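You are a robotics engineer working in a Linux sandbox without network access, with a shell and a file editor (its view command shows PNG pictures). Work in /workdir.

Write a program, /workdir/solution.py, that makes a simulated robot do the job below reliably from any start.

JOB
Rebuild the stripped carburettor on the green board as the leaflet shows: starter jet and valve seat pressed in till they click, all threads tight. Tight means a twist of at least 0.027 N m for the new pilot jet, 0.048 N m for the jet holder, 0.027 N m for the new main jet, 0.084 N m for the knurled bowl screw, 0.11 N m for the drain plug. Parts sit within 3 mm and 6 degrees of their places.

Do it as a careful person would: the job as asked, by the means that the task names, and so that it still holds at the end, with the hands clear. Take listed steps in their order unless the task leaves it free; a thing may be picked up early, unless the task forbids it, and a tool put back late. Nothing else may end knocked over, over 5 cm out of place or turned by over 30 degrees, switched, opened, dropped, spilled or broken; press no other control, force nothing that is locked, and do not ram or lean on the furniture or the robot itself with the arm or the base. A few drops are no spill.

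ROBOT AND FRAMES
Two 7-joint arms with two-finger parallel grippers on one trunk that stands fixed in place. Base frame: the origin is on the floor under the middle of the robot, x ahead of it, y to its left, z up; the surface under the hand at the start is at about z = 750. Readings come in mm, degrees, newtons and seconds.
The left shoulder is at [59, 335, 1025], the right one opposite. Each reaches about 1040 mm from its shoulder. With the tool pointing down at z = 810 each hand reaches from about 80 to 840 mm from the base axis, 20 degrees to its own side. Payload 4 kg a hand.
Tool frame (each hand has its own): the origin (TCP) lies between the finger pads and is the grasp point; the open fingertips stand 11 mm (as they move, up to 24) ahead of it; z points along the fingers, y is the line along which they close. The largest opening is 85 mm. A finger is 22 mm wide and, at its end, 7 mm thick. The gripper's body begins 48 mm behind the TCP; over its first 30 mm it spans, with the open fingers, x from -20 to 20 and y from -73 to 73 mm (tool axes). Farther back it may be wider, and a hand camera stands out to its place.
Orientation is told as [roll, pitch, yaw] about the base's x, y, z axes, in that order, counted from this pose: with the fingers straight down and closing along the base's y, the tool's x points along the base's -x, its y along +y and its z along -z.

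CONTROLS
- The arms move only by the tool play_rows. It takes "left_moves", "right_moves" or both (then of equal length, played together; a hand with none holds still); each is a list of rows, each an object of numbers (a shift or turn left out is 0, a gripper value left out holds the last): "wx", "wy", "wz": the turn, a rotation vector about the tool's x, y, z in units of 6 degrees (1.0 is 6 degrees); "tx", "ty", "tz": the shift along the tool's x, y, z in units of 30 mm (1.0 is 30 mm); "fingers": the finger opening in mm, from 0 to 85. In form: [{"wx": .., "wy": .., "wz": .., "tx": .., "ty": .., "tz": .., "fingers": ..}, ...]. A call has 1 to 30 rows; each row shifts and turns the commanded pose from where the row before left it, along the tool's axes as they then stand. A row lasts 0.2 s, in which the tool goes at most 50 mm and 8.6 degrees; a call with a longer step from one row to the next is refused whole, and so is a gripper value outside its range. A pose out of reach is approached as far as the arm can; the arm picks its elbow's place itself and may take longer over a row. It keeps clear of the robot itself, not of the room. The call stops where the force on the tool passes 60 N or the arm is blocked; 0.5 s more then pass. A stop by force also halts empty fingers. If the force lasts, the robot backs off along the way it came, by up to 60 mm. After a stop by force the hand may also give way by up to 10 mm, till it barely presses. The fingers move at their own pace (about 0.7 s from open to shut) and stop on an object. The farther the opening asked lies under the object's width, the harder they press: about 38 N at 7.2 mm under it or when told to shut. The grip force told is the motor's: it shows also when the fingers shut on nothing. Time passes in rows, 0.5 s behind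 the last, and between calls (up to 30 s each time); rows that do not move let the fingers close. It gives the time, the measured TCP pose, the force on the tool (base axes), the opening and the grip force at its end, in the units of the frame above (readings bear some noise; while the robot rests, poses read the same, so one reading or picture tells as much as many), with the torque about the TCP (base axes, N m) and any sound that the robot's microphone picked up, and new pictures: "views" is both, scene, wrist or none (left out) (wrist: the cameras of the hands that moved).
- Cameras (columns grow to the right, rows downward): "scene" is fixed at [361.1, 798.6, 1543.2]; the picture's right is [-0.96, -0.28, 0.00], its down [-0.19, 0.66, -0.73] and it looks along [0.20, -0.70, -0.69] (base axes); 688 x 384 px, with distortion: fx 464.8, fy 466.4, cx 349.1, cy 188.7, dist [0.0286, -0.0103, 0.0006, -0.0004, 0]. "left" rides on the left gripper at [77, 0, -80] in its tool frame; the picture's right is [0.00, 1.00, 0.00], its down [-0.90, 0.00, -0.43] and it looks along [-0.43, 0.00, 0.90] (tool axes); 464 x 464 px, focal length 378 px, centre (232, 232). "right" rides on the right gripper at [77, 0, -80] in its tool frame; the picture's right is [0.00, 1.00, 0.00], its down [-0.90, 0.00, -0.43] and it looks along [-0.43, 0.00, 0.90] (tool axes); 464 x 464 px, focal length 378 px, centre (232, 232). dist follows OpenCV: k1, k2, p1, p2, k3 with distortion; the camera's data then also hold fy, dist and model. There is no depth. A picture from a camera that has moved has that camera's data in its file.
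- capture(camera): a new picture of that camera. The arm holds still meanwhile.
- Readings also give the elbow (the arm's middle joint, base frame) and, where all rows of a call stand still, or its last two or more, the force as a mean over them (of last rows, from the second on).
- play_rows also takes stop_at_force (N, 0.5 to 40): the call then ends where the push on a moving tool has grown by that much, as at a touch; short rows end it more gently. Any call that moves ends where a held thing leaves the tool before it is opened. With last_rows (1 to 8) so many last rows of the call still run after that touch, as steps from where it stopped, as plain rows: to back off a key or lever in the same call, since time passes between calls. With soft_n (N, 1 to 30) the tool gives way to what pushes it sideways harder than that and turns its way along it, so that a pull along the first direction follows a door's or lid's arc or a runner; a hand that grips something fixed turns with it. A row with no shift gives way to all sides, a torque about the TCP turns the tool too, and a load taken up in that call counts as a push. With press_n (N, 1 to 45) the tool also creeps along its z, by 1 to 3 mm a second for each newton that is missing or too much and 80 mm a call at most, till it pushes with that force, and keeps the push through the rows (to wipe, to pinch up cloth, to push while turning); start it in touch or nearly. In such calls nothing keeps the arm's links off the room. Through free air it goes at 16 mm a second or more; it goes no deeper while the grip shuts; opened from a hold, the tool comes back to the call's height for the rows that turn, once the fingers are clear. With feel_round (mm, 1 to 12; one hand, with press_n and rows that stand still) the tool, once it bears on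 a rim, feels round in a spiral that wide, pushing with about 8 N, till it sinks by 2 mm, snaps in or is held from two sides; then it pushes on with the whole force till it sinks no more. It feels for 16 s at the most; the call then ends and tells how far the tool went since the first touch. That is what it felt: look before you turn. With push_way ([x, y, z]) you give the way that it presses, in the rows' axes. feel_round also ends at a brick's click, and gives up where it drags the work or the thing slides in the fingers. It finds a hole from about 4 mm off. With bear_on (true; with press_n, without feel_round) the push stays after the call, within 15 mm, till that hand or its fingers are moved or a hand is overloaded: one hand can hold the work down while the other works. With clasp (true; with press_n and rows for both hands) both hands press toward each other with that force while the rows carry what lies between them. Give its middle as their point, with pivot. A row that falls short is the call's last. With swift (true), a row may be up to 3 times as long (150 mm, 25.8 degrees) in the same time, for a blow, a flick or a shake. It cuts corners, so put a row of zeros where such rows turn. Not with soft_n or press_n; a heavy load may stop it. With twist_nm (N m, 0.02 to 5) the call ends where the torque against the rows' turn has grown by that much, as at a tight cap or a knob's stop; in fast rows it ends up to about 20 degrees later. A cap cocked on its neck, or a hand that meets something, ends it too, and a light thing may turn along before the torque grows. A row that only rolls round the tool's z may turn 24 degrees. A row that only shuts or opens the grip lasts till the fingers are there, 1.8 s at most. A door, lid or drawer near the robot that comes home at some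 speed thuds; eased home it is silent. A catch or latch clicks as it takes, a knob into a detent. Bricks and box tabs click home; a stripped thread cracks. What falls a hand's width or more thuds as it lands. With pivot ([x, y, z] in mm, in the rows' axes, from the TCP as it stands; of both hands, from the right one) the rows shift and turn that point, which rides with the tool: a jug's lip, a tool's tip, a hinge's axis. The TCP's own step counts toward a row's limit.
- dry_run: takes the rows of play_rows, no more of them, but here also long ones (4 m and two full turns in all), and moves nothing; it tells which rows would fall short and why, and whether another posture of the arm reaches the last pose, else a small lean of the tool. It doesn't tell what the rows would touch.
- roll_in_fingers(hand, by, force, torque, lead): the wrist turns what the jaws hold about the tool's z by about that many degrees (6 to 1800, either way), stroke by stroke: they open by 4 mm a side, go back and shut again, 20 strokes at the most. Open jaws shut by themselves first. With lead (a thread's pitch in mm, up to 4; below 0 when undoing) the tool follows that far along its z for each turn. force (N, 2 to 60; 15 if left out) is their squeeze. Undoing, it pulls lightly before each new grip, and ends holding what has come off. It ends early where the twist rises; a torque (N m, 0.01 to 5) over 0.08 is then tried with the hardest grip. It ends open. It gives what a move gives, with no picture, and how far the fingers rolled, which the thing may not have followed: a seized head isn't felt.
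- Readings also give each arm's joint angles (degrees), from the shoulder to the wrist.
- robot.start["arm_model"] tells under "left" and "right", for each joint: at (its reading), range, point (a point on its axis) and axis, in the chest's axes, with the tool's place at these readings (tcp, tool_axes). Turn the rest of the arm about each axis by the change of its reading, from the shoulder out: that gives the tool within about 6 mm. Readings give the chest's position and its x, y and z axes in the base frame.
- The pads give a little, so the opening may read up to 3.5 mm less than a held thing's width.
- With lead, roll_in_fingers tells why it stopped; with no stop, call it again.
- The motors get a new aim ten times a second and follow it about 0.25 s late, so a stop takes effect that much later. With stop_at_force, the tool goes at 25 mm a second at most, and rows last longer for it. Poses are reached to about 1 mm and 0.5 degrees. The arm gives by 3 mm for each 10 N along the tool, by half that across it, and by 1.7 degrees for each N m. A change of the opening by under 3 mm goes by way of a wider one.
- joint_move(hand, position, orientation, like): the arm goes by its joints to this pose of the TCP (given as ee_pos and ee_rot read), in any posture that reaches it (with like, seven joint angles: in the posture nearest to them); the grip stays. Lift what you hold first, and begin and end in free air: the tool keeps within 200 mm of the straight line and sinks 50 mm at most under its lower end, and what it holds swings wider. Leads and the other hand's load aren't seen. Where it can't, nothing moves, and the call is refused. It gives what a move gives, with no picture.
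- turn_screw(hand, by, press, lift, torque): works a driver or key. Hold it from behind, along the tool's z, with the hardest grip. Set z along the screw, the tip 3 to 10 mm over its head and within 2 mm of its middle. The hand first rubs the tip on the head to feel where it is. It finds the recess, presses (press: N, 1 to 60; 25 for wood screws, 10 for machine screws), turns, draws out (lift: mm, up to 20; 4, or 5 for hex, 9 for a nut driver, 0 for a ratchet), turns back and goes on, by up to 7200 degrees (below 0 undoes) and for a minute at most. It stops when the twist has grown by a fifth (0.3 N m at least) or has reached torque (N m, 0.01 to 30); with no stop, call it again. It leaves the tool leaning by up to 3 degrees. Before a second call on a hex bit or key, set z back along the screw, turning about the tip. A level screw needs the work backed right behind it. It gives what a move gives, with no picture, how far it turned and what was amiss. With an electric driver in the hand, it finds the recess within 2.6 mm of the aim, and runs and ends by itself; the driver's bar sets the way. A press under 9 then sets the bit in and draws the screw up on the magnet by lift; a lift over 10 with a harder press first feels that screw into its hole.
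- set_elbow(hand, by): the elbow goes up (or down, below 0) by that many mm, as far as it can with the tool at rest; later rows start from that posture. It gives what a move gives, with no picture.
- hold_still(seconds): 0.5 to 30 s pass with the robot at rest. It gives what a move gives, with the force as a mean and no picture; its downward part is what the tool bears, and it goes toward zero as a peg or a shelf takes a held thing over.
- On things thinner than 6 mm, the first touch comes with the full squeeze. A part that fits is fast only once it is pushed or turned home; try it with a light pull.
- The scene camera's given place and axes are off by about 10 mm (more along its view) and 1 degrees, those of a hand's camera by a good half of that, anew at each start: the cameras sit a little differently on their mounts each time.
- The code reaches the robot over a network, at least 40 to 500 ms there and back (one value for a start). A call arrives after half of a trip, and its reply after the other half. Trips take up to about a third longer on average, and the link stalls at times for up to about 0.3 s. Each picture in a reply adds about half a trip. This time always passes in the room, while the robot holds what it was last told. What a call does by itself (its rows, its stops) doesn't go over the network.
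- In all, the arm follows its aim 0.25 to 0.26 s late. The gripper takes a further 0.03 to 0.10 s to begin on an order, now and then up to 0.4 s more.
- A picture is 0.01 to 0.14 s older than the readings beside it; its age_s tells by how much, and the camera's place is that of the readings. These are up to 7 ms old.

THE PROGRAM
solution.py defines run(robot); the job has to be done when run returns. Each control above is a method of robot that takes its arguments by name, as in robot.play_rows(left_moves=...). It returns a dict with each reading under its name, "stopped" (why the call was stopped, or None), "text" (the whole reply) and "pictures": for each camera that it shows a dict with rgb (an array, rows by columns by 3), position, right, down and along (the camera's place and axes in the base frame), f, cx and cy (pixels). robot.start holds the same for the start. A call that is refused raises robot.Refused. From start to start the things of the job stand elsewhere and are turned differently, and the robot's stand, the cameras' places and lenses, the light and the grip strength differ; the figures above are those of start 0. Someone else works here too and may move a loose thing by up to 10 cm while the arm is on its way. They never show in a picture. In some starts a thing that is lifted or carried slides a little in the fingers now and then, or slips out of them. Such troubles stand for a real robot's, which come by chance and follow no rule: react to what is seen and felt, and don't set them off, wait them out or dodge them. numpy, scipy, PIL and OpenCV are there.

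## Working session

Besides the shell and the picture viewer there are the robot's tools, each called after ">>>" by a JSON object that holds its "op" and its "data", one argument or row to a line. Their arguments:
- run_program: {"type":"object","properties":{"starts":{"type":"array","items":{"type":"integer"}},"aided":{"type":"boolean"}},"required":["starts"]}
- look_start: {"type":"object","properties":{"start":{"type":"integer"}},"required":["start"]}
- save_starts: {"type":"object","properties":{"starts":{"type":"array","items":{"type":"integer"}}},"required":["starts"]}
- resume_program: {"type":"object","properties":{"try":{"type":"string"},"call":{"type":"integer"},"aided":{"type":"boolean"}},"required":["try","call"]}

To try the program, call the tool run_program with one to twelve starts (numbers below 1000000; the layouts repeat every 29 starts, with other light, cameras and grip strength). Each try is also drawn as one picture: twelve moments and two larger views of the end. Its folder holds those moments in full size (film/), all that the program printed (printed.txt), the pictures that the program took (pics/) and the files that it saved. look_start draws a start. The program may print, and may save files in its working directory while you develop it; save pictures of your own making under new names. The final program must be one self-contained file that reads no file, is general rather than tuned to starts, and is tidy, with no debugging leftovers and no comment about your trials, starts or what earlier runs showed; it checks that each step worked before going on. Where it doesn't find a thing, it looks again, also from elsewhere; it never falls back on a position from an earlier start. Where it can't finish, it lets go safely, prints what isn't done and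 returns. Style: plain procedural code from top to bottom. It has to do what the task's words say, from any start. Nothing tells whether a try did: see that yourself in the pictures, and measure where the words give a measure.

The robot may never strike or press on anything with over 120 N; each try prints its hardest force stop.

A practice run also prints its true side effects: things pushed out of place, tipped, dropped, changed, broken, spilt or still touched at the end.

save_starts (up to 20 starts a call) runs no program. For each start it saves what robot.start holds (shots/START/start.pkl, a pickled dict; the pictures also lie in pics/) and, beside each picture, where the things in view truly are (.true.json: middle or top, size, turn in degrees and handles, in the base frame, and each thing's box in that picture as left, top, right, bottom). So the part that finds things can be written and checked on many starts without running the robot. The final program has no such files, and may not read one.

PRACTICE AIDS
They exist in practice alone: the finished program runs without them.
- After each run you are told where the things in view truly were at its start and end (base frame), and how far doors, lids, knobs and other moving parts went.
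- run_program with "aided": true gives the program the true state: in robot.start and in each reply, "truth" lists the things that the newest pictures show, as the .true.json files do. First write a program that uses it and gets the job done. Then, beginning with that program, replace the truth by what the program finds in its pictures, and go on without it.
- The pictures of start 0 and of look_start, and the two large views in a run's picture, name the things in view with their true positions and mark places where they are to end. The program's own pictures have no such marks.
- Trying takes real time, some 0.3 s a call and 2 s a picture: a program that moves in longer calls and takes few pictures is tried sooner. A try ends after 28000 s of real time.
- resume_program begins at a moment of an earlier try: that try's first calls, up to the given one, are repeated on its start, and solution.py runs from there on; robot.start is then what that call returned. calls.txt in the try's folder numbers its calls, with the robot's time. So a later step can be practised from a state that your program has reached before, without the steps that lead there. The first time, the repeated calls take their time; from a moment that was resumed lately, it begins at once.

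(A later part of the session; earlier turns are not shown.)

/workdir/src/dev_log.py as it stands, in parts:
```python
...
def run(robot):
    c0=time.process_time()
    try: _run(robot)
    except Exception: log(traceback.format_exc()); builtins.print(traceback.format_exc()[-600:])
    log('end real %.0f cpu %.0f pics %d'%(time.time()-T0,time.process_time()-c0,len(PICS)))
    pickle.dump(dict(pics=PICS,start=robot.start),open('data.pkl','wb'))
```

>>> {"op": "run_program", "data": {
  "starts": [232,244,239,260,259,251],
  "aided": true
}}

```text
start 232: the program ran to its end; ended at 7 s after 4 calls; force stops 0; side effects: none; picture: runs/025_start232/film.png
truly, at the start (base frame, mm): stripped carburettor body middle [508.0, -23.0, 830.0], turned 150.0 degrees; twin float middle [610.0, 263.0, 769.0], turned 177.0 degrees; jet baffle middle [626.0, -50.0, 768.0], turned -175.0 degrees; bowl gasket middle [655.0, -180.0, 772.0], turned -90.0 degrees; washed float bowl middle [484.0, -199.0, 786.0], turned 60.0 degrees; copper washer middle [605.0, -262.0, 772.0], turned -90.0 degrees; intake collar middle [521.0, -285.0, 787.0], turned 180.0 degrees; new pilot jet middle [648.0, 173.0, 769.0], turned 62.0 degrees; starter jet middle [488.0, 129.0, 772.0], turned 110.0 degrees; float valve seat middle [635.0, 47.0, 769.0], turned 62.0 degrees; jet holder middle [643.0, -18.0, 771.0], turned -62.0 degrees; new main jet middle [677.0, 255.0, 768.0], turned 114.0 degrees; drain plug middle [583.0, -335.0, 771.0], turned -56.0 degrees; knurled bowl screw middle [675.0, -262.0, 793.0], turned -90.0 degrees; knurled bowl screw middle [675.0, -307.0, 793.0], turned -90.0 degrees; green job board middle [590.0, -40.0, 780.0], turned -90.0 degrees
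truly, at the end (base frame, mm): stripped carburettor body middle [508.0, -23.0, 830.0], turned 150.0 degrees; twin float middle [610.0, 263.0, 769.0], turned 177.0 degrees; jet baffle middle [626.0, -50.0, 768.0], turned -175.0 degrees; bowl gasket middle [655.0, -180.0, 772.0], turned -90.0 degrees; washed float bowl middle [484.0, -199.0, 786.0], turned 60.0 degrees; copper washer middle [605.0, -262.0, 772.0], turned -90.0 degrees; intake collar middle [521.0, -285.0, 787.0], turned 180.0 degrees; starter jet middle [488.0, 129.0, 772.0], turned 110.0 degrees; float valve seat middle [635.0, 47.0, 769.0], turned 62.0 degrees; jet holder middle [643.0, -18.0, 771.0], turned -62.0 degrees; new main jet middle [677.0, 255.0, 768.0], turned 114.0 degrees; knurled bowl screw middle [675.0, -262.0, 793.0], turned -90.0 degrees; carburettor leaflet middle [830.0, 330.0, 883.0], turned -90.0 degrees; green job board middle [590.0, -40.0, 780.0], turned -90.0 degrees
return make_view(call("capture", camera=hand)["pictures"][hand], hand, tool(hand), opening(hand))
                     ~~~~^^^^^^^^^^^^^^^^^^^^^^^^
  File "solution.py", line 1710, in call
    PICS.append(dict(q,png=cv2.imencode('.png',p['rgb'])[1],tool=tool(h),hand=h,w=opening(h),t=r['t'],truth=t,body=state['body'],board=state.get('board'),mount=dict(state['mount']),held=dict(state['held']) if state['held'] else None,fitted=dict(state['fitted']),guesses=list(state['guesses'])))
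                                                                                               ~^^^^^
KeyError: 't'

start 244: the program ran to its end; ended at 8 s after 4 calls; force stops 0; side effects: none; picture: runs/025_start244/film.png
truly, at the start (base frame, mm): stripped carburettor body middle [615.0, 6.0, 830.0], turned -90.0 degrees; twin float middle [641.0, 359.0, 762.0], turned -40.0 degrees; jet baffle middle [452.0, 166.0, 756.0], turned 96.0 degrees; bowl gasket middle [655.0, -130.0, 772.0], turned -90.0 degrees; washed float bowl middle [558.0, -131.0, 786.0], turned -90.0 degrees; copper washer middle [605.0, -212.0, 772.0], turned -90.0 degrees; intake collar middle [521.0, -235.0, 787.0], turned 180.0 degrees; new pilot jet middle [435.0, 92.0, 757.0], turned 106.0 degrees; starter jet middle [661.0, 204.0, 772.0], turned 105.0 degrees; float valve seat middle [518.0, 306.0, 769.0], turned -139.0 degrees; jet holder middle [495.0, 81.0, 771.0], turned -115.0 degrees; new main jet middle [484.0, -120.0, 768.0], turned -107.0 degrees; drain plug middle [626.0, -340.0, 759.0], turned 61.0 degrees; knurled bowl screw middle [675.0, -212.0, 793.0], turned -90.0 degrees; knurled bowl screw middle [675.0, -257.0, 793.0], turned -90.0 degrees; green job board middle [590.0, 10.0, 780.0], turned -90.0 degrees
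truly, at the end (base frame, mm): stripped carburettor body middle [615.0, 6.0, 830.0], turned -90.0 degrees; twin float middle [641.0, 359.0, 762.0], turned -40.0 degrees; jet baffle middle [452.0, 166.0, 756.0], turned 96.0 degrees; bowl gasket middle [655.0, -130.0, 772.0], turned -90.0 degrees; washed float bowl middle [558.0, -131.0, 786.0], turned -90.0 degrees; new pilot jet middle [435.0, 92.0, 757.0], turned 106.0 degrees; float valve seat middle [518.0, 306.0, 769.0], turned -139.0 degrees; jet holder middle [495.0, 81.0, 771.0], turned -115.0 degrees; carburettor leaflet middle [830.0, 380.0, 883.0], turned -90.0 degrees; green job board middle [590.0, 10.0, 780.0], turned -90.0 degrees
return make_view(call("capture", camera=hand)["pictures"][hand], hand, tool(hand), opening(hand))
                     ~~~~^^^^^^^^^^^^^^^^^^^^^^^^
  File "solution.py", line 1710, in call
    PICS.append(dict(q,png=cv2.imencode('.png',p['rgb'])[1],tool=tool(h),hand=h,w=opening(h),t=r['t'],truth=t,body=state['body'],board=state.get('board'),mount=dict(state['mount']),held=dict(state['held']) if state['held'] else None,fitted=dict(state['fitted']),guesses=list(state['guesses'])))
                                                                                               ~^^^^^
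KeyError: 't'

start 239: the program ran to its end; ended at 7 s after 4 calls; force stops 0; side effects: none; picture: runs/025_start239/film.png
truly, at the start (base frame, mm): stripped carburettor body middle [677.0, 62.0, 830.0], turned -88.0 degrees; float needle middle [447.0, 323.0, 758.0], turned 119.0 degrees; twin float middle [511.0, 407.0, 762.0], turned -134.0 degrees; jet baffle middle [480.0, 287.0, 768.0], turned 78.0 degrees; bowl gasket middle [655.0, -80.0, 772.0], turned -90.0 degrees; washed float bowl middle [637.0, 213.0, 786.0], turned -10.0 degrees; copper washer middle [605.0, -162.0, 772.0], turned -90.0 degrees; intake collar middle [521.0, -185.0, 787.0], turned 180.0 degrees; new pilot jet middle [632.0, 370.0, 757.0], turned 3.0 degrees; starter jet middle [534.0, 65.0, 772.0], turned 139.0 degrees; float valve seat middle [476.0, 51.0, 769.0], turned 112.0 degrees; jet holder middle [577.0, 270.0, 771.0], turned 0.0 degrees; new main jet middle [578.0, 335.0, 768.0], turned -179.0 degrees; drain plug middle [469.0, -146.0, 771.0], turned -51.0 degrees; knurled bowl screw middle [675.0, -162.0, 793.0], turned -90.0 degrees; knurled bowl screw middle [675.0, -207.0, 793.0], turned -90.0 degrees
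truly, at the end (base frame, mm): stripped carburettor body middle [677.0, 62.0, 830.0], turned -88.0 degrees; float needle middle [447.0, 323.0, 758.0], turned 119.0 degrees; twin float middle [511.0, 407.0, 762.0], turned -134.0 degrees; jet baffle middle [480.0, 287.0, 768.0], turned 78.0 degrees; bowl gasket middle [655.0, -80.0, 772.0], turned -90.0 degrees; washed float bowl middle [637.0, 213.0, 786.0], turned -10.0 degrees; intake collar middle [521.0, -185.0, 787.0], turned 180.0 degrees; new pilot jet middle [632.0, 370.0, 757.0], turned 3.0 degrees; starter jet middle [534.0, 65.0, 772.0], turned 139.0 degrees; float valve seat middle [476.0, 51.0, 769.0], turned 112.0 degrees; jet holder middle [577.0, 270.0, 771.0], turned 0.0 degrees; new main jet middle [578.0, 335.0, 768.0], turned -179.0 degrees; drain plug middle [469.0, -146.0, 771.0], turned -51.0 degrees; knurled bowl screw middle [675.0, -162.0, 793.0], turned -90.0 degrees; knurled bowl screw middle [675.0, -207.0, 793.0], turned -90.0 degrees; carburettor leaflet middle [830.0, 430.0, 883.0], turned -90.0 degrees
return make_view(call("capture", camera=hand)["pictures"][hand], hand, tool(hand), opening(hand))
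                     ~~~~^^^^^^^^^^^^^^^^^^^^^^^^
  File "solution.py", line 1710, in call
    PICS.append(dict(q,png=cv2.imencode('.png',p['rgb'])[1],tool=tool(h),hand=h,w=opening(h),t=r['t'],truth=t,body=state['body'],board=state.get('board'),mount=dict(state['mount']),held=dict(state['held']) if state['held'] else None,fitted=dict(state['fitted']),guesses=list(state['guesses'])))
                                                                                               ~^^^^^
KeyError: 't'

start 260: the program ran to its end; ended at 8 s after 4 calls; force stops 0; side effects: none; picture: runs/025_start260/film.png
truly, at the start (base frame, mm): stripped carburettor body middle [605.0, 33.0, 830.0], turned -89.0 degrees; float needle middle [513.0, -78.0, 770.0], turned 31.0 degrees; twin float middle [613.0, 368.0, 762.0], turned -69.0 degrees; jet baffle middle [621.0, 210.0, 768.0], turned -86.0 degrees; bowl gasket middle [693.0, -135.0, 772.0], turned -92.0 degrees; washed float bowl middle [547.0, -141.0, 786.0], turned 2.0 degrees; copper washer middle [641.0, -216.0, 772.0], turned -92.0 degrees; intake collar middle [556.0, -237.0, 787.0], turned 178.0 degrees; new pilot jet middle [692.0, 273.0, 769.0], turned 159.0 degrees; starter jet middle [660.0, 172.0, 772.0], turned -146.0 degrees; float valve seat middle [701.0, 326.0, 755.0], turned 179.0 degrees; jet holder middle [537.0, -89.0, 771.0], turned -137.0 degrees; new main jet middle [588.0, -207.0, 768.0], turned -10.0 degrees; drain plug middle [734.0, -335.0, 759.0], turned -114.0 degrees; knurled bowl screw middle [711.0, -218.0, 793.0], turned -92.0 degrees; knurled bowl screw middle [709.0, -263.0, 793.0], turned -92.0 degrees
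truly, at the end (base frame, mm): stripped carburettor body middle [605.0, 33.0, 830.0], turned -89.0 degrees; twin float middle [613.0, 368.0, 762.0], turned -69.0 degrees; jet baffle middle [621.0, 210.0, 768.0], turned -86.0 degrees; bowl gasket middle [693.0, -135.0, 772.0], turned -92.0 degrees; washed float bowl middle [547.0, -141.0, 786.0], turned 2.0 degrees; copper washer middle [641.0, -216.0, 772.0], turned -92.0 degrees; intake collar middle [556.0, -237.0, 787.0], turned 178.0 degrees; new pilot jet middle [692.0, 273.0, 769.0], turned 159.0 degrees; starter jet middle [660.0, 172.0, 772.0], turned -146.0 degrees; float valve seat middle [701.0, 326.0, 755.0], turned 179.0 degrees; jet holder middle [537.0, -89.0, 771.0], turned -137.0 degrees; knurled bowl screw middle [711.0, -218.0, 793.0], turned -92.0 degrees; knurled bowl screw middle [709.0, -263.0, 793.0], turned -92.0 degrees; carburettor leaflet middle [880.0, 380.0, 883.0], turned -90.0 degrees; green job board middle [632.0, 7.0, 780.0], turned -92.0 degrees
return make_view(call("capture", camera=hand)["pictures"][hand], hand, tool(hand), opening(hand))
                     ~~~~^^^^^^^^^^^^^^^^^^^^^^^^
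  File "solution.py", line 1710, in call
    PICS.append(dict(q,png=cv2.imencode('.png',p['rgb'])[1],tool=tool(h),hand=h,w=opening(h),t=r['t'],truth=t,body=state['body'],board=state.get('board'),mount=dict(state['mount']),held=dict(state['held']) if state['held'] else None,fitted=dict(state['fitted']),guesses=list(state['guesses'])))
                                                                                               ~^^^^^
KeyError: 't'

start 259: the program ran to its end; ended at 7 s after 4 calls; force stops 0; side effects: none; picture: runs/025_start259/film.png
truly, at the start (base frame, mm): stripped carburettor body middle [535.0, 93.0, 830.0], turned -176.0 degrees; float needle middle [409.0, 291.0, 758.0], turned 157.0 degrees; twin float middle [538.0, 322.0, 774.0], turned 167.0 degrees; jet baffle middle [445.0, 406.0, 756.0], turned -153.0 degrees; bowl gasket middle [605.0, -80.0, 772.0], turned -90.0 degrees; washed float bowl middle [449.0, -67.0, 786.0], turned -116.0 degrees; copper washer middle [555.0, -162.0, 772.0], turned -90.0 degrees; intake collar middle [471.0, -185.0, 787.0], turned 180.0 degrees; new pilot jet middle [434.0, 212.0, 769.0], turned -3.0 degrees; starter jet middle [628.0, 203.0, 772.0], turned 93.0 degrees; float valve seat middle [509.0, 390.0, 757.0], turned 2.0 degrees; jet holder middle [392.0, 101.0, 759.0], turned 5.0 degrees; new main jet middle [565.0, 10.0, 768.0], turned 0.0 degrees; drain plug middle [461.0, -231.0, 771.0], turned -63.0 degrees; knurled bowl screw middle [625.0, -162.0, 793.0], turned -90.0 degrees; knurled bowl screw middle [625.0, -207.0, 793.0], turned -90.0 degrees
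truly, at the end (base frame, mm): stripped carburettor body middle [535.0, 93.0, 830.0], turned -176.0 degrees; twin float middle [538.0, 322.0, 774.0], turned 167.0 degrees; jet baffle middle [445.0, 406.0, 756.0], turned -153.0 degrees; bowl gasket middle [605.0, -80.0, 772.0], turned -90.0 degrees; washed float bowl middle [449.0, -67.0, 786.0], turned -116.0 degrees; intake collar middle [471.0, -185.0, 787.0], turned 180.0 degrees; new pilot jet middle [434.0, 212.0, 769.0], turned -3.0 degrees; starter jet middle [628.0, 203.0, 772.0], turned 93.0 degrees; float valve seat middle [509.0, 390.0, 757.0], turned 2.0 degrees; jet holder middle [392.0, 101.0, 759.0], turned 5.0 degrees; drain plug middle [461.0, -231.0, 771.0], turned -63.0 degrees; knurled bowl screw middle [625.0, -162.0, 793.0], turned -90.0 degrees; knurled bowl screw middle [625.0, -207.0, 793.0], turned -90.0 degrees; carburettor leaflet middle [780.0, 430.0, 883.0], turned -90.0 degrees; gas lighter middle [749.0, -718.0, 884.0], turned -86.0 degrees; green job board middle [540.0, 60.0, 780.0], turned -90.0 degrees
return make_view(call("capture", camera=hand)["pictures"][hand], hand, tool(hand), opening(hand))
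                     ~~~~^^^^^^^^^^^^^^^^^^^^^^^^
  File "solution.py", line 1710, in call
    PICS.append(dict(q,png=cv2.imencode('.png',p['rgb'])[1],tool=tool(h),hand=h,w=opening(h),t=r['t'],truth=t,body=state['body'],board=state.get('board'),mount=dict(state['mount']),held=dict(state['held']) if state['held'] else None,fitted=dict(state['fitted']),guesses=list(state['guesses'])))
                                                                                               ~^^^^^
KeyError: 't'

start 251: the program ran to its end; ended at 8 s after 4 calls; force stops 0; side effects: none; picture: runs/025_start251/film.png
truly, at the start (base frame, mm): stripped carburettor body middle [590.0, 72.0, 830.0], turned -159.0 degrees; float needle middle [563.0, 187.0, 770.0], turned -53.0 degrees; twin float middle [723.0, 131.0, 774.0], turned 75.0 degrees; jet baffle middle [547.0, 285.0, 768.0], turned -95.0 degrees; bowl gasket middle [705.0, -80.0, 772.0], turned -90.0 degrees; washed float bowl middle [674.0, -292.0, 774.0], turned 177.0 degrees; copper washer middle [655.0, -162.0, 772.0], turned -90.0 degrees; intake collar middle [571.0, -185.0, 787.0], turned 180.0 degrees; new pilot jet middle [586.0, 369.0, 754.0], turned -5.0 degrees; starter jet middle [485.0, 322.0, 760.0], turned 12.0 degrees; float valve seat middle [527.0, 339.0, 769.0], turned 134.0 degrees; jet holder middle [505.0, -76.0, 759.0], turned -9.0 degrees; new main jet middle [737.0, 77.0, 768.0], turned -142.0 degrees; drain plug middle [708.0, 49.0, 771.0], turned 1.0 degrees; knurled bowl screw middle [725.0, -162.0, 793.0], turned -90.0 degrees; knurled bowl screw middle [725.0, -207.0, 793.0], turned -90.0 degrees
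truly, at the end (base frame, mm): stripped carburettor body middle [590.0, 72.0, 830.0], turned -159.0 degrees; twin float middle [723.0, 131.0, 774.0], turned 75.0 degrees; jet baffle middle [547.0, 285.0, 768.0], turned -95.0 degrees; bowl gasket middle [705.0, -80.0, 772.0], turned -90.0 degrees; washed float bowl middle [674.0, -292.0, 774.0], turned 177.0 degrees; copper washer middle [655.0, -162.0, 772.0], turned -90.0 degrees; intake collar middle [571.0, -185.0, 787.0], turned 180.0 degrees; new pilot jet middle [586.0, 369.0, 754.0], turned -5.0 degrees; starter jet middle [485.0, 322.0, 760.0], turned 12.0 degrees; float valve seat middle [527.0, 339.0, 769.0], turned 134.0 degrees; jet holder middle [505.0, -76.0, 759.0], turned -9.0 degrees; new main jet middle [737.0, 77.0, 768.0], turned -142.0 degrees; drain plug middle [708.0, 49.0, 771.0], turned 1.0 degrees; knurled bowl screw middle [725.0, -162.0, 793.0], turned -90.0 degrees; knurled bowl screw middle [725.0, -207.0, 793.0], turned -90.0 degrees; carburettor leaflet middle [880.0, 430.0, 883.0], turned -90.0 degrees
return make_view(call("capture", camera=hand)["pictures"][hand], hand, tool(hand), opening(hand))
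                     ~~~~^^^^^^^^^^^^^^^^^^^^^^^^
  File "solution.py", line 1710, in call
    PICS.append(dict(q,png=cv2.imencode('.png',p['rgb'])[1],tool=tool(h),hand=h,w=opening(h),t=r['t'],truth=t,body=state['body'],board=state.get('board'),mount=dict(state['mount']),held=dict(state['held']) if state['held'] else None,fitted=dict(state['fitted']),guesses=list(state['guesses'])))
                                                                                               ~^^^^^
KeyError: 't'
```

```bash
cd /workdir; sed -i "s/t=r\['t'\],truth=t/t=state['now']['t'],truth=t/" src/dev_log.py; sed -i "s/builtins.print(traceback.format_exc()\[-600:\])/builtins.print('CRASH')/" src/dev_log.py; ./mk dev_log; wc -l solution.py
```

```text
1756 solution.py
```

>>> {"op": "run_program", "data": {
  "starts": [232,239],
  "aided": true
}}

```text
start 232: the program ran to its end; ended at 1025 s after 528 calls; force stops 0; side effects: none; picture: runs/026_start232/film.png
truly, at the start (base frame, mm): stripped carburettor body middle [508.0, -23.0, 830.0], turned 150.0 degrees; twin float middle [610.0, 263.0, 769.0], turned 177.0 degrees; jet baffle middle [626.0, -50.0, 768.0], turned -175.0 degrees; bowl gasket middle [655.0, -180.0, 772.0], turned -90.0 degrees; washed float bowl middle [484.0, -199.0, 786.0], turned 60.0 degrees; copper washer middle [605.0, -262.0, 772.0], turned -90.0 degrees; intake collar middle [521.0, -285.0, 787.0], turned 180.0 degrees; new pilot jet middle [648.0, 173.0, 769.0], turned 62.0 degrees; starter jet middle [488.0, 129.0, 772.0], turned 110.0 degrees; float valve seat middle [635.0, 47.0, 769.0], turned 62.0 degrees; jet holder middle [643.0, -18.0, 771.0], turned -62.0 degrees; new main jet middle [677.0, 255.0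, 768.0], turned 114.0 degrees; drain plug middle [583.0, -335.0, 771.0], turned -56.0 degrees; knurled bowl screw middle [675.0, -262.0, 793.0], turned -90.0 degrees; knurled bowl screw middle [675.0, -307.0, 793.0], turned -90.0 degrees; green job board middle [590.0, -40.0, 780.0], turned -90.0 degrees
truly, at the end (base frame, mm): stripped carburettor body middle [507.0, -23.0, 830.0], turned 150.0 degrees; float needle middle [524.0, -33.0, 884.0], turned -108.0 degrees; twin float middle [610.0, 263.0, 769.0], turned 177.0 degrees; jet baffle middle [507.0, -23.0, 888.0], turned 110.0 degrees; bowl gasket middle [655.0, -180.0, 772.0], turned -90.0 degrees; washed float bowl middle [484.0, -199.0, 786.0], turned 60.0 degrees; copper washer middle [605.0, -262.0, 772.0], turned -90.0 degrees; intake collar middle [521.0, -285.0, 787.0], turned 180.0 degrees; new pilot jet middle [492.0, -14.0, 875.0], turned 27.0 degrees; starter jet middle [539.0, -20.0, 877.0], turned 43.0 degrees; float valve seat middle [524.0, -33.0, 878.0], turned -162.0 degrees; jet holder middle [506.0, -23.0, 884.0], turned 75.0 degrees; new main jet middle [506.0, -23.0, 894.0], turned -121.0 degrees; knurled bowl screw middle [675.0, -262.0, 793.0], turned -90.0 degrees
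truly, parts that move: fuel tap lever turns from 0 (shut) to 90 (open) degrees: 0 at the start, 0 to 0 on the way, 0 at the end
816 Trouble with the jet baffle: there is no free sight of the place.
908 Trouble with the jet baffle: there is no way to get at it.
941 Trouble with the jet baffle: there is no way to get at it.
1008 Trouble with the jet baffle: the fingers did not get it.
1025 Not fitted: jet baffle, twin float, gasket, float bowl, first screw, second screw, copper washer, drain plug, intake collar.

start 239: the program ran to its end; ended at 1548 s after 796 calls; force stops 0; side effects: none; picture: runs/026_start239/film.png
truly, at the start (base frame, mm): stripped carburettor body middle [677.0, 62.0, 830.0], turned -88.0 degrees; float needle middle [447.0, 323.0, 758.0], turned 119.0 degrees; twin float middle [511.0, 407.0, 762.0], turned -134.0 degrees; jet baffle middle [480.0, 287.0, 768.0], turned 78.0 degrees; bowl gasket middle [655.0, -80.0, 772.0], turned -90.0 degrees; washed float bowl middle [637.0, 213.0, 786.0], turned -10.0 degrees; copper washer middle [605.0, -162.0, 772.0], turned -90.0 degrees; intake collar middle [521.0, -185.0, 787.0], turned 180.0 degrees; new pilot jet middle [632.0, 370.0, 757.0], turned 3.0 degrees; starter jet middle [534.0, 65.0, 772.0], turned 139.0 degrees; float valve seat middle [476.0, 51.0, 769.0], turned 112.0 degrees; jet holder middle [577.0, 270.0, 771.0], turned 0.0 degrees; new main jet middle [578.0, 335.0, 768.0], turned -179.0 degrees; drain plug middle [469.0, -146.0, 771.0], turned -51.0 degrees; knurled bowl screw middle [675.0, -162.0, 793.0], turned -90.0 degrees; knurled bowl screw middle [675.0, -207.0, 793.0], turned -90.0 degrees
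truly, at the end (base frame, mm): stripped carburettor body middle [618.0, 39.0, 830.0], turned -87.0 degrees; float needle middle [617.0, 58.0, 884.0], turned 119.0 degrees; twin float middle [511.0, 407.0, 762.0], turned -134.0 degrees; jet baffle middle [618.0, 38.0, 888.0], turned 36.0 degrees; bowl gasket middle [655.0, -80.0, 772.0], turned -90.0 degrees; washed float bowl middle [637.0, 213.0, 786.0], turned -10.0 degrees; intake collar middle [521.0, -185.0, 787.0], turned 180.0 degrees; new pilot jet middle [619.0, 21.0, 875.0], turned -146.0 degrees; starter jet middle [598.0, 64.0, 877.0], turned -24.0 degrees; float valve seat middle [617.0, 58.0, 878.0], turned 81.0 degrees; jet holder middle [618.0, 38.0, 884.0], turned 123.0 degrees; new main jet middle [618.0, 38.0, 894.0], turned -56.0 degrees; drain plug middle [469.0, -146.0, 771.0], turned -51.0 degrees; knurled bowl screw middle [675.0, -162.0, 793.0], turned -90.0 degrees; knurled bowl screw middle [675.0, -207.0, 793.0], turned -90.0 degrees
truly, parts that move: fuel tap lever turns from 0 (shut) to 90 (open) degrees: -0 at the start, -0 to -0 on the way, -0 at the end
1086 Trouble with the jet baffle: there is no free sight of the place.
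1326 Trouble with the jet baffle: it was not found.
1449 Trouble with the jet baffle: the arm does not reach its goal.
1528 Trouble with the jet baffle: there is no free sight of the place.
1548 Not fitted: jet baffle, twin float, gasket, float bowl, first screw, second screw, copper washer, drain plug, intake collar.
```

```bash
cd /workdir; W=420 ./lg 232 | head -90
```

```text
== /workdir/runs/026_start232
 13.1 calibrate left [-2.6 1. 0.4 -0.5 0.2 -0.4]
 37.4 calibrate right [4. 2.6 -4.9 0.6 0.2 -0.4]
 50.1 survey (300,) 16
 50.1 body (([510.6, -25.3, 762.4]), -210) 0.53 (([508., -23., 830.]), 0, 150.0)
 50.1 search #18 jet baffle 0.75 [626. -50.6 768.2]; valve seat 0.70 [635.1 46.3 768.8]; float bowl 0.70 [483.6 -199.2 785.5]; main jet 0.66 [677.2 254.3 767.9]; pilot jet 0.66 [648.3 172.4 769.8]; drain plug 0.65 [582.6 -335.3 771.1]; starter jet 0.64 [487.7 128.5 772.2]; jet holder 0.62 [643. -18.5 771.3]; twin float 0.56 [610.1 263. 769.] T21; float needle 0.54 [661.3 150.7 769.9]
 88.2 inspect #20 starter jet -> starter jet 0.67 [488.1 129.1 772.3]; pilot jet 0.39 [487.7 129.2 769.7]; float needle 0.32 [488.4 129.4 770.1] | true (([488., 129., 772.]), 0, 110.0)
 88.2 TAKE starter jet right cost 2.6 lean 0 u 102 grip [6. 0. 36.4] 
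 95.7 grip #21 d [0.3 0. 0.] tilt 0.3 m 0.73 w 6.4 g 21 true-est [0. 0.5 -0.1] T0
 100.3 grip #22 d [-0.1 -0.1 0.] tilt 0.5 m 0.62 w 6.4 g 20 true-est [0.6 0. -0.5] T0
 100.3 body #22 d [-0.2 0. -0.] 0.0 m 0.70
 107.2 HEARD snap
 107.2 advance True foot [-21.9 -18.7 1.4] F [-0.3 -0.2 0.6]
 109.5 release foot [-21.7 -20.1 -3.2] [-3.3 0.2 11.9]
 116.9 body #24 d [0.1 -0. -0.1] 0.0 m 0.69
 116.9 seen #24 starter jet merit 0.64 miss [-0.1 0.4 -0.9] tilt 0.5 yaw 1 true miss [0.1 0.3 0.2] T0
 129.3 inspect #26 pilot jet -> pilot jet 0.71 [647.7 172.8 769.8]; float needle 0.38 [649. 172.6 770.] | true (([648., 173., 769.]), 0, 62.0)
 129.3 TAKE pilot jet left cost 2.3 lean 0 u 180 grip [6. 0. 32.9] 
 141.6 grip #27 d [-0. -0.1 -0.] tilt 0.1 m 0.85 w 7.3 g 21 true-est [0.3 -0.3 0.4] T0
 146.9 grip #28 d [0.2 0. 0.] tilt 0.7 m 0.81 w 7.3 g 20 true-est [-0. 0.3 0.5] T0
 146.9 body #28 d [-0.2 -0.2 -0.] -0.1 m 0.64
 154.2 advance True foot [20.5 0. 8.5] F [0.3 -0.1 0.]
 417.9 strokes 25 67(-0.04) 67 67 67 67 67 67 67 67 67 67 67 67 67 67 66 67 67 66 66 67 67 66 67 66 67(-0.04) 67 67 67 67 67 67 66 9!(0.05) 11!(0.00) total 2244
 422.4 body #30 d [-0. 0.2 -0.4] 0.1 m 0.66
 422.4 seen #30 pilot jet merit 0.72 miss [0.2 -0.1 -0.7] tilt 0.2 yaw 4 true miss [0.1 -0.6 -0.5] T0
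 428.4 inspect #32 valve seat -> valve seat 0.68 [635. 46.7 768.7]; main jet 0.48 [635.7 48.8 768.]; jet holder 0.36 [633.1 45.6 771.4] | true (([635., 47., 769.]), 0, 62.0)
 428.4 TAKE valve seat left cost 7.1 lean 0 u 41 grip [3.3 0. 31.4] 
 441.9 grip #33 d [-0.8 0.1 0.1] tilt 2.3 m 0.69 w 11.5 g 21 true-est [1.4 -0.7 -0.6] T1
 448.0 grip #34 d [0.4 0.1 -0.1] tilt 0.3 m 0.59 w 11.5 g 21 true-est [-0.1 -0.3 -1.1] T2
 448.0 body #34 d [0.1 0. -0.] -0.1 m 0.61
 454.9 HEARD snap
 454.9 advance True foot [-14.3 -0. 5.1] F [-0.2 -0.1 -0.2]
 457.1 HEARD pop
 457.1 release foot [-15.3 -0.1 3.8] [-3.6 4.9 13.7]
 458.8 HEARD pop
 465.0 body #36 d [-0.1 -0. 0.] -0.0 m 0.67
 465.0 seen #36 valve seat merit 0.79 miss [0.1 0.1 -0.1] tilt 0.4 yaw 1 true miss [-0.1 0. 0.6] T0
 477.2 inspect #38 jet holder -> jet holder 0.69 [643.1 -18.2 771.3]; main jet 0.39 [642.6 -19.9 768.] | true (([643., -18., 771.]), 0, -62.0)
 477.2 TAKE jet holder right cost 2.2 lean 0 u 208 grip [0. 0. 36.4] 
 490.7 grip #39 d [-0.6 -0.1 0.] tilt 0.6 m 0.65 w 10.0 g 20 true-est [0.2 -0.4 0.3] T0
 496.8 grip #40 d [0.1 0.1 0.1] tilt 0.6 m 0.64 w 10.0 g 21 true-est [0.6 0.7 -0.7] T0
 496.8 body #40 d [-0. -0.2 0.1] 0.1 m 0.63
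 503.4 advance False foot [5.1 -0.1 13.5] F [-0.4 0.4 3.7]
 569.8 HEARD snap
 591.6 strokes 230 279(-0.05) 300 301 301 301 301 153!(0.03) 2!(0.07) total 2166
 596.1 body #42 d [-0.3 0.4 0.3] -0.0 m 0.66
 596.1 seen #42 jet holder merit 0.68 miss [0. -0. 0.2] tilt 0.4 yaw 45 true miss [-0.2 -0.4 0.7] T0
 609.1 inspect #44 main jet -> main jet 0.64 [677.2 254.3 767.9] | true (([677., 255., 768.]), 0, 114.0)
 609.1 TAKE main jet left cost 2.3 lean 0 u 180 grip [0. 0. 30.7] 
 617.9 grip #45 d [-0.4 0. -0.] tilt 0.3 m 0.75 w 8.0 g 21 true-est [-0. 0.5 -0.1] T1
 624.0 grip #46 d [-0. 0.5 0.] tilt 0.1 m 0.67 w 8.0 g 20 true-est [0.3 0. -0.2] T1
 624.0 body #46 d [0.4 0.1 0.] -0.2 m 0.64
 630.6 advance True foot [4.7 -0.4 27.2] F [0.2 0.3 0.2]
 720.3 strokes 230 277 300 301 301 300 300 158!(0.04) 1!(0.02) total 2168
 724.7 body #48 d [0. -0.2 -0.2] 0.2 m 0.64
 724.7 seen #48 main jet merit 0.58 miss [-0.1 0.2 -0.4] tilt 0.1 yaw 26 true miss [-0.6 -0.3 -0.2] T0
 730.2 inspect #50 float needle -> float needle 0.61 [661.2 150.6 769.7] | true (([661., 151., 770.]), 0, -109.0)
 730.2 TAKE float needle left cost 4.3 lean 0 u 167 grip [2.2 0. 30.9] 
 745.0 grip #51 d [-0.8 -0. -0.] tilt 0.1 m 0.71 w 4.3 g 18 true-est [-0.3 -0.4 -0.4] T1
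 748.8 grip #52 d [0.2 -0. 0.] tilt 0.7 m 0.71 w 4.3 g 18 true-est [0.1 -0.2 -0.3] T1
 748.8 body #52 d [-0.1 -0.2 -0.] -0.0 m 0.66
 756.4 advance True foot [-14.8 0.4 13.] F [0.7 0.1 0.4]
 756.4 release foot [-14.8 0.4 13.] [0.7 0.1 0.4]
 762.8 body #54 d [-0.3 0.4 -0.2] 0.0 m 0.66
 762.8 seen #54 float needle merit 0.51 miss [0. 0.1 0.8] tilt 0.3 yaw -6 true miss [0. -0.3 0.8] T0
 778.5 inspect #56 jet baffle -> jet baffle 0.83 [626.1 -50.2 768.3]; drain plug 0.43 [626.4 -48.9 770.9] | true (([626., -50., 768.]), 0, -175.0)
 778.5 TAKE jet baffle right cost 3.7 lean 0 u 183 grip [0. 0. 28.4] 
 792.3 grip #57 d [-0.2 0.1 0.1] tilt 0.2 m 0.61 w 17.1 g 20 true-est [0. -0.3 -0.4] T1
 797.0 grip #58 d [0. -0. 0.1] tilt 0.5 m 0.67 w 17.1 g 21 true-est [-0.1 0.3 -0.7] T0
 797.0 body #58 d [0. -0.1 0.1] -0.1 m 0.66
 803.7 advance True foot [5.8 1.8 27.4] F [0.8 -0.1 0.7]
 804.8 grip #59 d [-0.1 0. 0.1] tilt 0.6 m 0.70 w 17.1 g 21 true-est [0.4 0.4 -0.9] T0
 804.8 body #59 d [0.3 -0.2 0.1] -0.1 m 0.66
 812.6 advance False foot [4.7 -0.2 16.3] F [0.1 -0.8 0.9]
 812.6 release foot [4.7 -0.2 16.3] [0.1 -0.8 0.9]
 815.5 PRINT Trouble with the jet baffle: there is no free sight of the place.
 823.4 body #61 d [-0.1 0.5 0.1] 0.2 m 0.66
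 872.1 survey (260, None) 16
 872.1 search #77 jet baffle 0.46 [730.5 -68.6 759.] T90
 892.5 inspect #79 jet baffle -> jet baffle 0.36 [730.5 -67.5 757.3] T98 | true (([507., -23., 888.]), 0, 110.0)
 907.6 inspect #81 jet baffle -> | true (([507., -23., 888.]), 0, 110.0)
 907.6 PRINT Trouble with the jet baffle: there is no way to get at it.
 928.5 body #83 d [0.1 -0.3 -0.3] -0.0 m 0.64
 941.2 inspect #85 jet baffle -> jet baffle 0.37 [730.8 -67.1 757.6] T100 | true (([507., -23., 888.]), 0, 110.0)
 941.2 PRINT Trouble with the jet baffle: there is no way to get at it.
 959.8 body #87 d [-0.3 0.2 0.1] -0.0 m 0.68
 965.3 inspect #89 jet baffle -> | true (([507., -23., 888.]), 0, 110.0)
 973.1 inspect #91 jet baffle -> | true (([507., -23., 888.]), 0, 110.0)
 981.3 inspect #93 jet baffle -> | true (([507., -23., 888.]), 0, 110.0)
 996.5 inspect #95 jet baffle -> jet baffle 0.45 [613. 158.6 771.5] T81 | true (([507., -23., 888.]), 0, 110.0)
```

```bash
cd /workdir; for s in 232 239; do awk '{n[$1]++; r[$1]+=$2; s[$1]+=$3} END{for(k in n) printf "%s n=%d real=%.0f sim=%.0f; ",k,n[k],r[k],s[k]; print ""}' runs/026_start$s/times.txt; tail -1 runs/026_start$s/log.txt; done; W=330 ./lg 239 | grep -v "body #\|grip #" | head -70
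```

```text
capture n=97 real=124 sim=0; hold_still n=5 real=29 sim=30; play_rows n=426 real=1728 sim=995; 
1025.3 end real 1976 cpu 95 pics 97
capture n=225 real=252 sim=0; hold_still n=5 real=15 sim=20; play_rows n=566 real=2163 sim=1528; 
1548.0 end real 2621 cpu 189 pics 225
== /workdir/runs/026_start239
 12.2 calibrate left [-4.7 0.4 6.4 0.2 0.3 -0.1]
 38.7 calibrate right [-0.9 2.6 7.1 0. -0.2 0.]
 52.2 survey (300,) 16
 52.2 body (([677.3, 66. , 762.4]), -88) 0.50 (([677., 62., 830.]), 0, -88.0)
 52.2 search #18 jet baffle 0.76 [479.7 287.1 767.9]; jet holder 0.62 [577. 269.9 771.2]; float bowl 0.62 [637.2 213. 785.3]; main jet 0.61 [578.1 334.9 767.9]; drain plug 0.61 [468.6 -145.8 771.1]; valve seat 0.61 [475.5 50.8 768.9]; starter jet 0.59 [533.8 64.9 772.2]; twin float 0.55 [510.4 407.5 762.3]; pilot jet 0.47
 52.2 carry body [-60. -20. 0.] 0
 106.8 carried [0.7 2.1 -0.3] 0.1
 106.8 carry body [0. -10. 0.] 0
 126.2 carried [0. 0.5 -0.2] 0.4
 132.4 inspect #24 starter jet -> starter jet 0.70 [533.9 64.7 772.3]; pilot jet 0.37 [533.2 65. 769.7]; float needle 0.33 [532.3 64.8 770.1] | true (([534., 65., 772.]), 0, 139.0)
 132.4 TAKE starter jet left cost 3.1 lean 0 u 29 grip [6. 0. 36.4] 
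 166.5 advance True foot [-22.1 -19.1 8.7] F [-1. 0. 0.7]
 175.4 HEARD snap
 175.4 advance True foot [-22.3 -18.6 1.5] F [-0.7 -0.1 -0.9]
 177.7 release foot [-22.2 -18.6 1.6] [-5.8 2.2 13.8]
 185.7 seen #29 starter jet merit 0.66 miss [-0.3 0.3 -0.7] tilt 0.8 yaw -1 true miss [-0.1 0.8 0.5] T0
 192.4 inspect #31 pilot jet -> pilot jet 0.59 [632.1 369.9 757.7] | true (([632., 370., 757.]), 0, 3.0)
 192.4 TAKE pilot jet left cost 3.6 lean 0 u 266 grip [-6. 0. 32.9] 
 224.2 advance False foot [21.5 -0.5 6.7] F [-4.7 1.4 2.6]
 464.7 strokes 24 66 66 66 66 65 66 66 66(-0.04) 66 66 66 66 66 65 66(-0.05) 65 65 66 66 66 66 66 66 66 66 65(-0.04) 66(-0.04) 66 66 66 66 65 16!(0.04) 10!(0.02) total 2153
 469.4 seen #35 pilot jet merit 0.66 miss [-0.1 0.1 -0.4] tilt 0.3 yaw 2 true miss [-0.2 0. -0.6] T0
 475.2 inspect #37 valve seat -> valve seat 0.66 [475.8 50.8 768.9]; main jet 0.41 [475.4 52.9 768.]; jet holder 0.34 [477.2 48.6 771.4] | true (([476., 51., 769.]), 0, 112.0)
 475.2 TAKE valve seat left cost 6.7 lean 0 u 154 grip [-3.3 0. 31.4] 
 503.4 HEARD snap, pop
 503.4 advance True foot [-15.8 -0.3 5.] F [0.2 -0.1 0.4]
 505.7 release foot [-15.7 -0.1 4.9] [-5.8 4. 13.2]
 514.2 seen #41 valve seat merit 0.66 miss [-0.1 0. -0.3] tilt 0.6 yaw 0 true miss [-0.5 0. 0.5] T0
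 521.9 inspect #43 jet holder -> jet holder 0.63 [576.7 269.8 771.2]; main jet 0.34 [577.7 271.9 767.9] | true (([577., 270., 771.]), 0, 0.0)
 521.9 TAKE jet holder left cost 2.4 lean 0 u 187 grip [0. 0. 36.4] 
 548.1 advance True foot [5.1 0.1 13.] F [2.8 0.8 -0.3]
 644.6 strokes 230(0.04) 300 300(0.04) 300 300 300 301[F6] 132!(0.06) 2!(0.03) total 2165
 649.3 seen #47 jet holder merit 0.72 miss [0.1 0.2 -0.] tilt 0.4 yaw 29 true miss [-0. -0.2 1.] T0
 655.9 inspect #49 main jet -> main jet 0.67 [577.9 334.9 767.9] | true (([578., 335., 768.]), 0, -179.0)
 655.9 TAKE main jet left cost 2.3 lean 0 u 181 grip [0. 0. 30.7] 
 683.9 advance False foot [4.8 0.7 27.] F [2.9 -1.3 2.2]
 781.1 strokes 230 300 301 300 300 300 300 132!(0.02) 1!(0.11) total 2166
 785.4 seen #53 main jet merit 0.60 miss [0.1 0. -0.4] tilt 0.1 yaw 27 true miss [0.1 -0.1 -0.] T0
 798.1 inspect #55 float needle -> | true (([447., 323., 758.]), 0, 119.0)
 804.8 inspect #57 float needle -> | true (([447., 323., 758.]), 0, 119.0)
 819.7 inspect #59 float needle -> | true (([447., 323., 758.]), 0, 119.0)
 834.8 inspect #61 float needle -> | true (([447., 323., 758.]), 0, 119.0)
 846.7 survey (260, ([709.8, -349.7, 752.1])) 2
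 846.7 search #63 
 906.4 survey (300, None) 16
 906.4 search #79 float needle 0.33 [717.3 -113.3 770.]
 937.0 inspect #81 float needle -> | true (([447., 323., 758.]), 0, 119.0)
 943.1 inspect #83 float needle -> | true (([447., 323., 758.]), 0, 119.0)
 950.0 inspect #85 float needle -> | true (([447., 323., 758.]), 0, 119.0)
1004.4 survey (200, None) 20
1004.4 search #105 float needle 0.49 [446.7 323.1 757.8]
1023.0 inspect #107 float needle -> float needle 0.40 [447.4 322.6 757.9] | true (([447., 323., 758.]), 0, 119.0)
1023.0 TAKE float needle left cost 4.4 lean 0 u 92 grip [-2.2 0. 30.9] 
1047.6 advance False foot [-14.6 0.2 12.2] F [0.1 -0.3 3.1]
1047.6 release foot [-14.6 0.2 12.2] [0.1 -0.3 3.1]
1048.7 HEARD pop
1055.3 seen #111 float needle merit 0.52 miss [-0.2 0. -0.3] tilt 0.3 yaw 0 true miss [-0.2 -0. 0.7] T0
1061.7 inspect #113 jet baffle -> jet baffle 0.80 [479.6 287. 768.3]; drain plug 0.38 [478.9 286. 771.1] | true (([480., 287., 768.]), 0, 78.0)
1061.7 TAKE jet baffle left cost 3.5 lean 0 u 112 grip [0. 0. 28.4] 
1083.5 advance False foot [4.8 -0.4 16.3] F [0.3 -1.5 2.6]
1083.5 release foot [4.8 -0.4 16.3] [0.3 -1.5 2.6]
1085.9 PRINT Trouble with the jet baffle: there is no free sight of the place.
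1142.5 survey (260, None) 16
1142.5 search #133 jet baffle 0.41 [740.3 226.1 759.6] T91
1164.9 inspect #135 jet baffle -> | true (([618., 38., 888.]), 0, 36.0)
1173.2 inspect #137 jet baffle -> | true (([618., 38., 888.]), 0, 36.0)
1180.8 inspect #139 jet baffle -> | true (([618., 38., 888.]), 0, 36.0)
1227.1 survey (300, None) 16
1227.1 search #155 jet baffle 0.32 [742.1 225.5 757.7] T89
1246.5 inspect #157 jet baffle -> | true (([618., 38., 888.]), 0, 36.0)
```

```bash
cd /workdir; ls runs/026_start232 | head -20; grep -rn -B3 -A3 "pop" runs/0[01]*/log.txt runs/02[01]*/log.txt | cut -c1-260 | head -60; grep -n "45[0-9]\.\|56[0-9]\.\|57[0-9]\." runs/026_start232/calls.txt | head -20
```

```text
calls.txt
data.pkl
film
film.png
joints.txt
log.txt
pics
printed.txt
solution.py
times.txt
runs/017_start0/log.txt-21-      foot [ 4.95 -0.02 13.  ]
runs/017_start0/log.txt-22-rolled {'by': 1080, 'force': 15, 'torque': 0.075, 'lead': 0.75} tip [ 3.73  0.05 21.04] tilt 0.6 yaw -189.8 w 16.2 g 0.1 F [ 0.11  0.07 -0.09] M [-0.01, 0.03, 0.02] t 126.8 | stop: None
runs/017_start0/log.txt-23-     {'fingers rolled': 910.0, 'strokes': 6}
runs/017_start0/log.txt:24:      HEARD pop 191.2
runs/017_start0/log.txt-25-rolled {'by': 1080, 'force': 15, 'torque': 0.075, 'lead': 0.75} tip [ 3.87  0.01 20.09] tilt 1.0 yaw -10.1 w 9.8 g 37.9 F [0.3 0.4 0. ] M [0.0, 0.02, 0.01] t 191.2 | stop: it has come off its thread and is still held
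runs/017_start0/log.txt:26:     {'heard': 'pop', 'fingers rolled': 720.0, 'strokes': 6}
runs/017_start0/log.txt-27-      HEARD snap 234.6
runs/017_start0/log.txt-28-rolled {'by': 1080, 'force': 15, 'torque': 0.075, 'lead': 0.75} tip [ 3.98 -0.64 19.95] tilt 1.6 yaw -120.5 w 16.1 g 0.1 F [ 0.06 -0.12 -0.15] M [0.0, 0.01, -0.01] t 234.6 | stop: the twist at the wrist rose to the torque asked for
runs/017_start0/log.txt-29-     {'heard': 'snap', 'fingers rolled': 513.0, 'strokes': 5}
246:246 450.0 s play_rows
247:247 450.9 s play_rows
248:248 451.7 s play_rows
249:249 452.6 s play_rows
250:250 454.9 s play_rows
251:251 457.1 s play_rows
252:252 458.8 s play_rows
253:253 459.6 s play_rows
296:296 564.0 s play_rows
297:297 569.8 s play_rows
298:298 575.3 s play_rows
```

```bash
cd /workdir; awk '$2>447 && $2<460' runs/026_start232/joints.txt; echo; awk '$2>545 && $2<592' runs/026_start232/joints.txt | cut -c1-220; grep -c . runs/026_start239/log.txt; grep HEARD runs/026_start239/log.txt
```

```text
left 448.0 [523.4, -31.2, 928.6] [0.0, 0.3, 150.0] [40.1, 42.8, 4.7, 64.8, -3.4, 72.2, -5.6] 11.5 [0.4, 1.0, -0.4] [-0.01, 0.0, 0.0]
left 449.2 [520.7, -33.3, 909.1] [-0.1, -0.1, 150.4] [40.4, 44.0, 4.7, 66.3, -3.4, 69.9, -6.2] 11.5 [-0.7, -0.2, -0.2] [0.0, 0.03, 0.01]
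left 450.0 [521.2, -30.8, 908.4] [0.0, -0.2, 149.9] [40.1, 43.8, 4.5, 66.7, -3.3, 69.7, -5.6] 11.5 [0.5, 0.6, -1.0] [-0.04, -0.01, 0.02]
left 450.9 [520.9, -30.6, 907.8] [0.0, 0.3, 150.4] [40.2, 43.5, 4.7, 67.5, -3.4, 68.8, -6.0] 11.5 [0.0, 0.0, 0.3] [-0.01, -0.05, -0.01]
left 451.7 [522.0, -31.4, 910.2] [0.5, -0.3, 149.9] [39.7, 43.9, 4.3, 66.2, -3.7, 70.2, -5.3] 11.5 [-0.4, -1.1, -0.5] [-0.01, -0.02, -0.02]
left 452.6 [520.8, -31.3, 909.3] [-0.3, 0.1, 150.4] [40.5, 43.6, 4.8, 67.0, -3.2, 69.4, -6.3] 11.5 [0.0, -0.7, 0.1] [0.02, 0.03, 0.01]
left 454.9 [520.7, -30.9, 901.6] [-0.1, 0.2, 150.3] [40.3, 43.9, 4.6, 67.8, -3.3, 68.2, -6.1] 10.9 [-0.2, -0.1, -0.2] [-0.04, 0.0, -0.01]
left 457.1 [521.5, -31.3, 900.2] [-0.1, 0.5, 150.3] [40.3, 43.9, 4.6, 68.2, -3.2, 67.5, -6.2] 10.9 [-3.6, 4.9, 13.7] [0.01, 0.08, -0.01]
left 458.8 [521.2, -31.4, 900.2] [-0.1, 0.5, 150.3] [40.3, 43.9, 4.6, 68.3, -3.2, 67.5, -6.2] 15.0 [-1.1, -0.8, 0.4] [-0.01, -0.02, -0.01]
left 459.6 [521.0, -34.2, 915.3] [-0.2, 0.1, 150.3] [40.5, 43.6, 4.6, 65.8, -3.1, 70.7, -6.5] 15.0 [0.4, -0.6, -1.0] [-0.02, 0.05, -0.01]

right 547.2 [507.0, -24.7, 911.7] [0.0, -0.1, -12.9] [4.0, 54.7, -66.6, 76.4, 49.6, 79.6, 98.1] 16.3 [-0.3, 0.8, 0.0] [0.05, -0.01, 0.02]
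right 552.6 [506.4, -22.8, 911.4] [0.1, 0.1, 46.7] [67.7, 52.7, 69.7, 79.2, -49.0, 81.1, -132.1] 10.2 [-0.2, 3.0, 0.8] [0.09, 0.04, 0.01]
right 558.4 [507.8, -24.9, 911.7] [0.2, 0.0, -13.1] [3.9, 54.7, -66.5, 76.3, 49.5, 79.5, 98.1] 16.4 [0.3, 0.0, 0.2] [-0.02, 0.04, 0.0]
right 564.0 [506.6, -22.8, 910.9] [0.2, 0.0, 46.6] [67.7, 52.7, 69.7, 79.3, -49.2, 81.0, -132.0] 9.7 [0.2, 2.9, 0.5] [0.11, 0.04, 0.02]
right 569.8 [507.1, -23.6, 910.0] [-0.1, -0.2, -12.7] [3.7, 55.8, -68.4, 76.4, 51.4, 80.6, 97.1] 16.5 [-0.4, 1.0, -0.2] [-0.02, -0.03, 0.01]
right 575.3 [506.8, -22.6, 910.5] [-0.1, -0.1, 46.7] [68.7, 54.5, 73.3, 79.6, -51.8, 82.6, -130.3] 10.3 [-1.4, 4.0, -0.4] [0.05, 0.0, -0.03]
right 580.8 [506.9, -24.2, 911.6] [-0.1, -0.1, -12.8] [3.6, 55.7, -68.6, 76.4, 51.4, 80.8, 97.1] 16.3 [-0.5, 0.6, 0.2] [0.02, 0.01, 0.01]
right 584.2 [506.1, -23.4, 911.1] [-0.1, -0.1, -165.9] [43.3, 38.2, 15.9, 78.3, -10.9, 65.1, -12.0] 10.0 [0.0, 0.7, -0.4] [0.02, 0.0, 0.03]
right 588.1 [506.1, -22.3, 910.6] [0.1, -0.2, 14.2] [3.7, 55.5, -68.1, 76.6, 51.0, 80.1, 124.2] 16.6 [-0.9, 0.7, -0.8] [-0.05, -0.01, -0.02]
right 589.4 [506.1, -23.1, 909.9] [-0.1, -0.1, 12.5] [4.1, 55.0, -66.9, 76.5, 50.1, 79.7, 123.0] 10.6 [0.4, 0.6, 0.9] [-0.01, -0.03, 0.07]
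right 590.6 [506.1, -23.1, 909.9] [-0.1, -0.1, 12.6] [4.1, 55.1, -67.0, 76.5, 50.2, 79.7, 123.1] 16.4 [-0.4, -0.8, 0.4] [0.01, 0.0, 0.02]
right 591.6 [507.7, -22.4, 935.8] [0.0, -0.1, 12.6] [4.4, 53.4, -67.7, 73.8, 48.6, 82.7, 124.6] 16.4 [0.2, 0.0, 0.4] [-0.01, 0.0, -0.01]
127
 175.4    HEARD snap
 503.4    HEARD snap, pop
1048.7    HEARD pop
```

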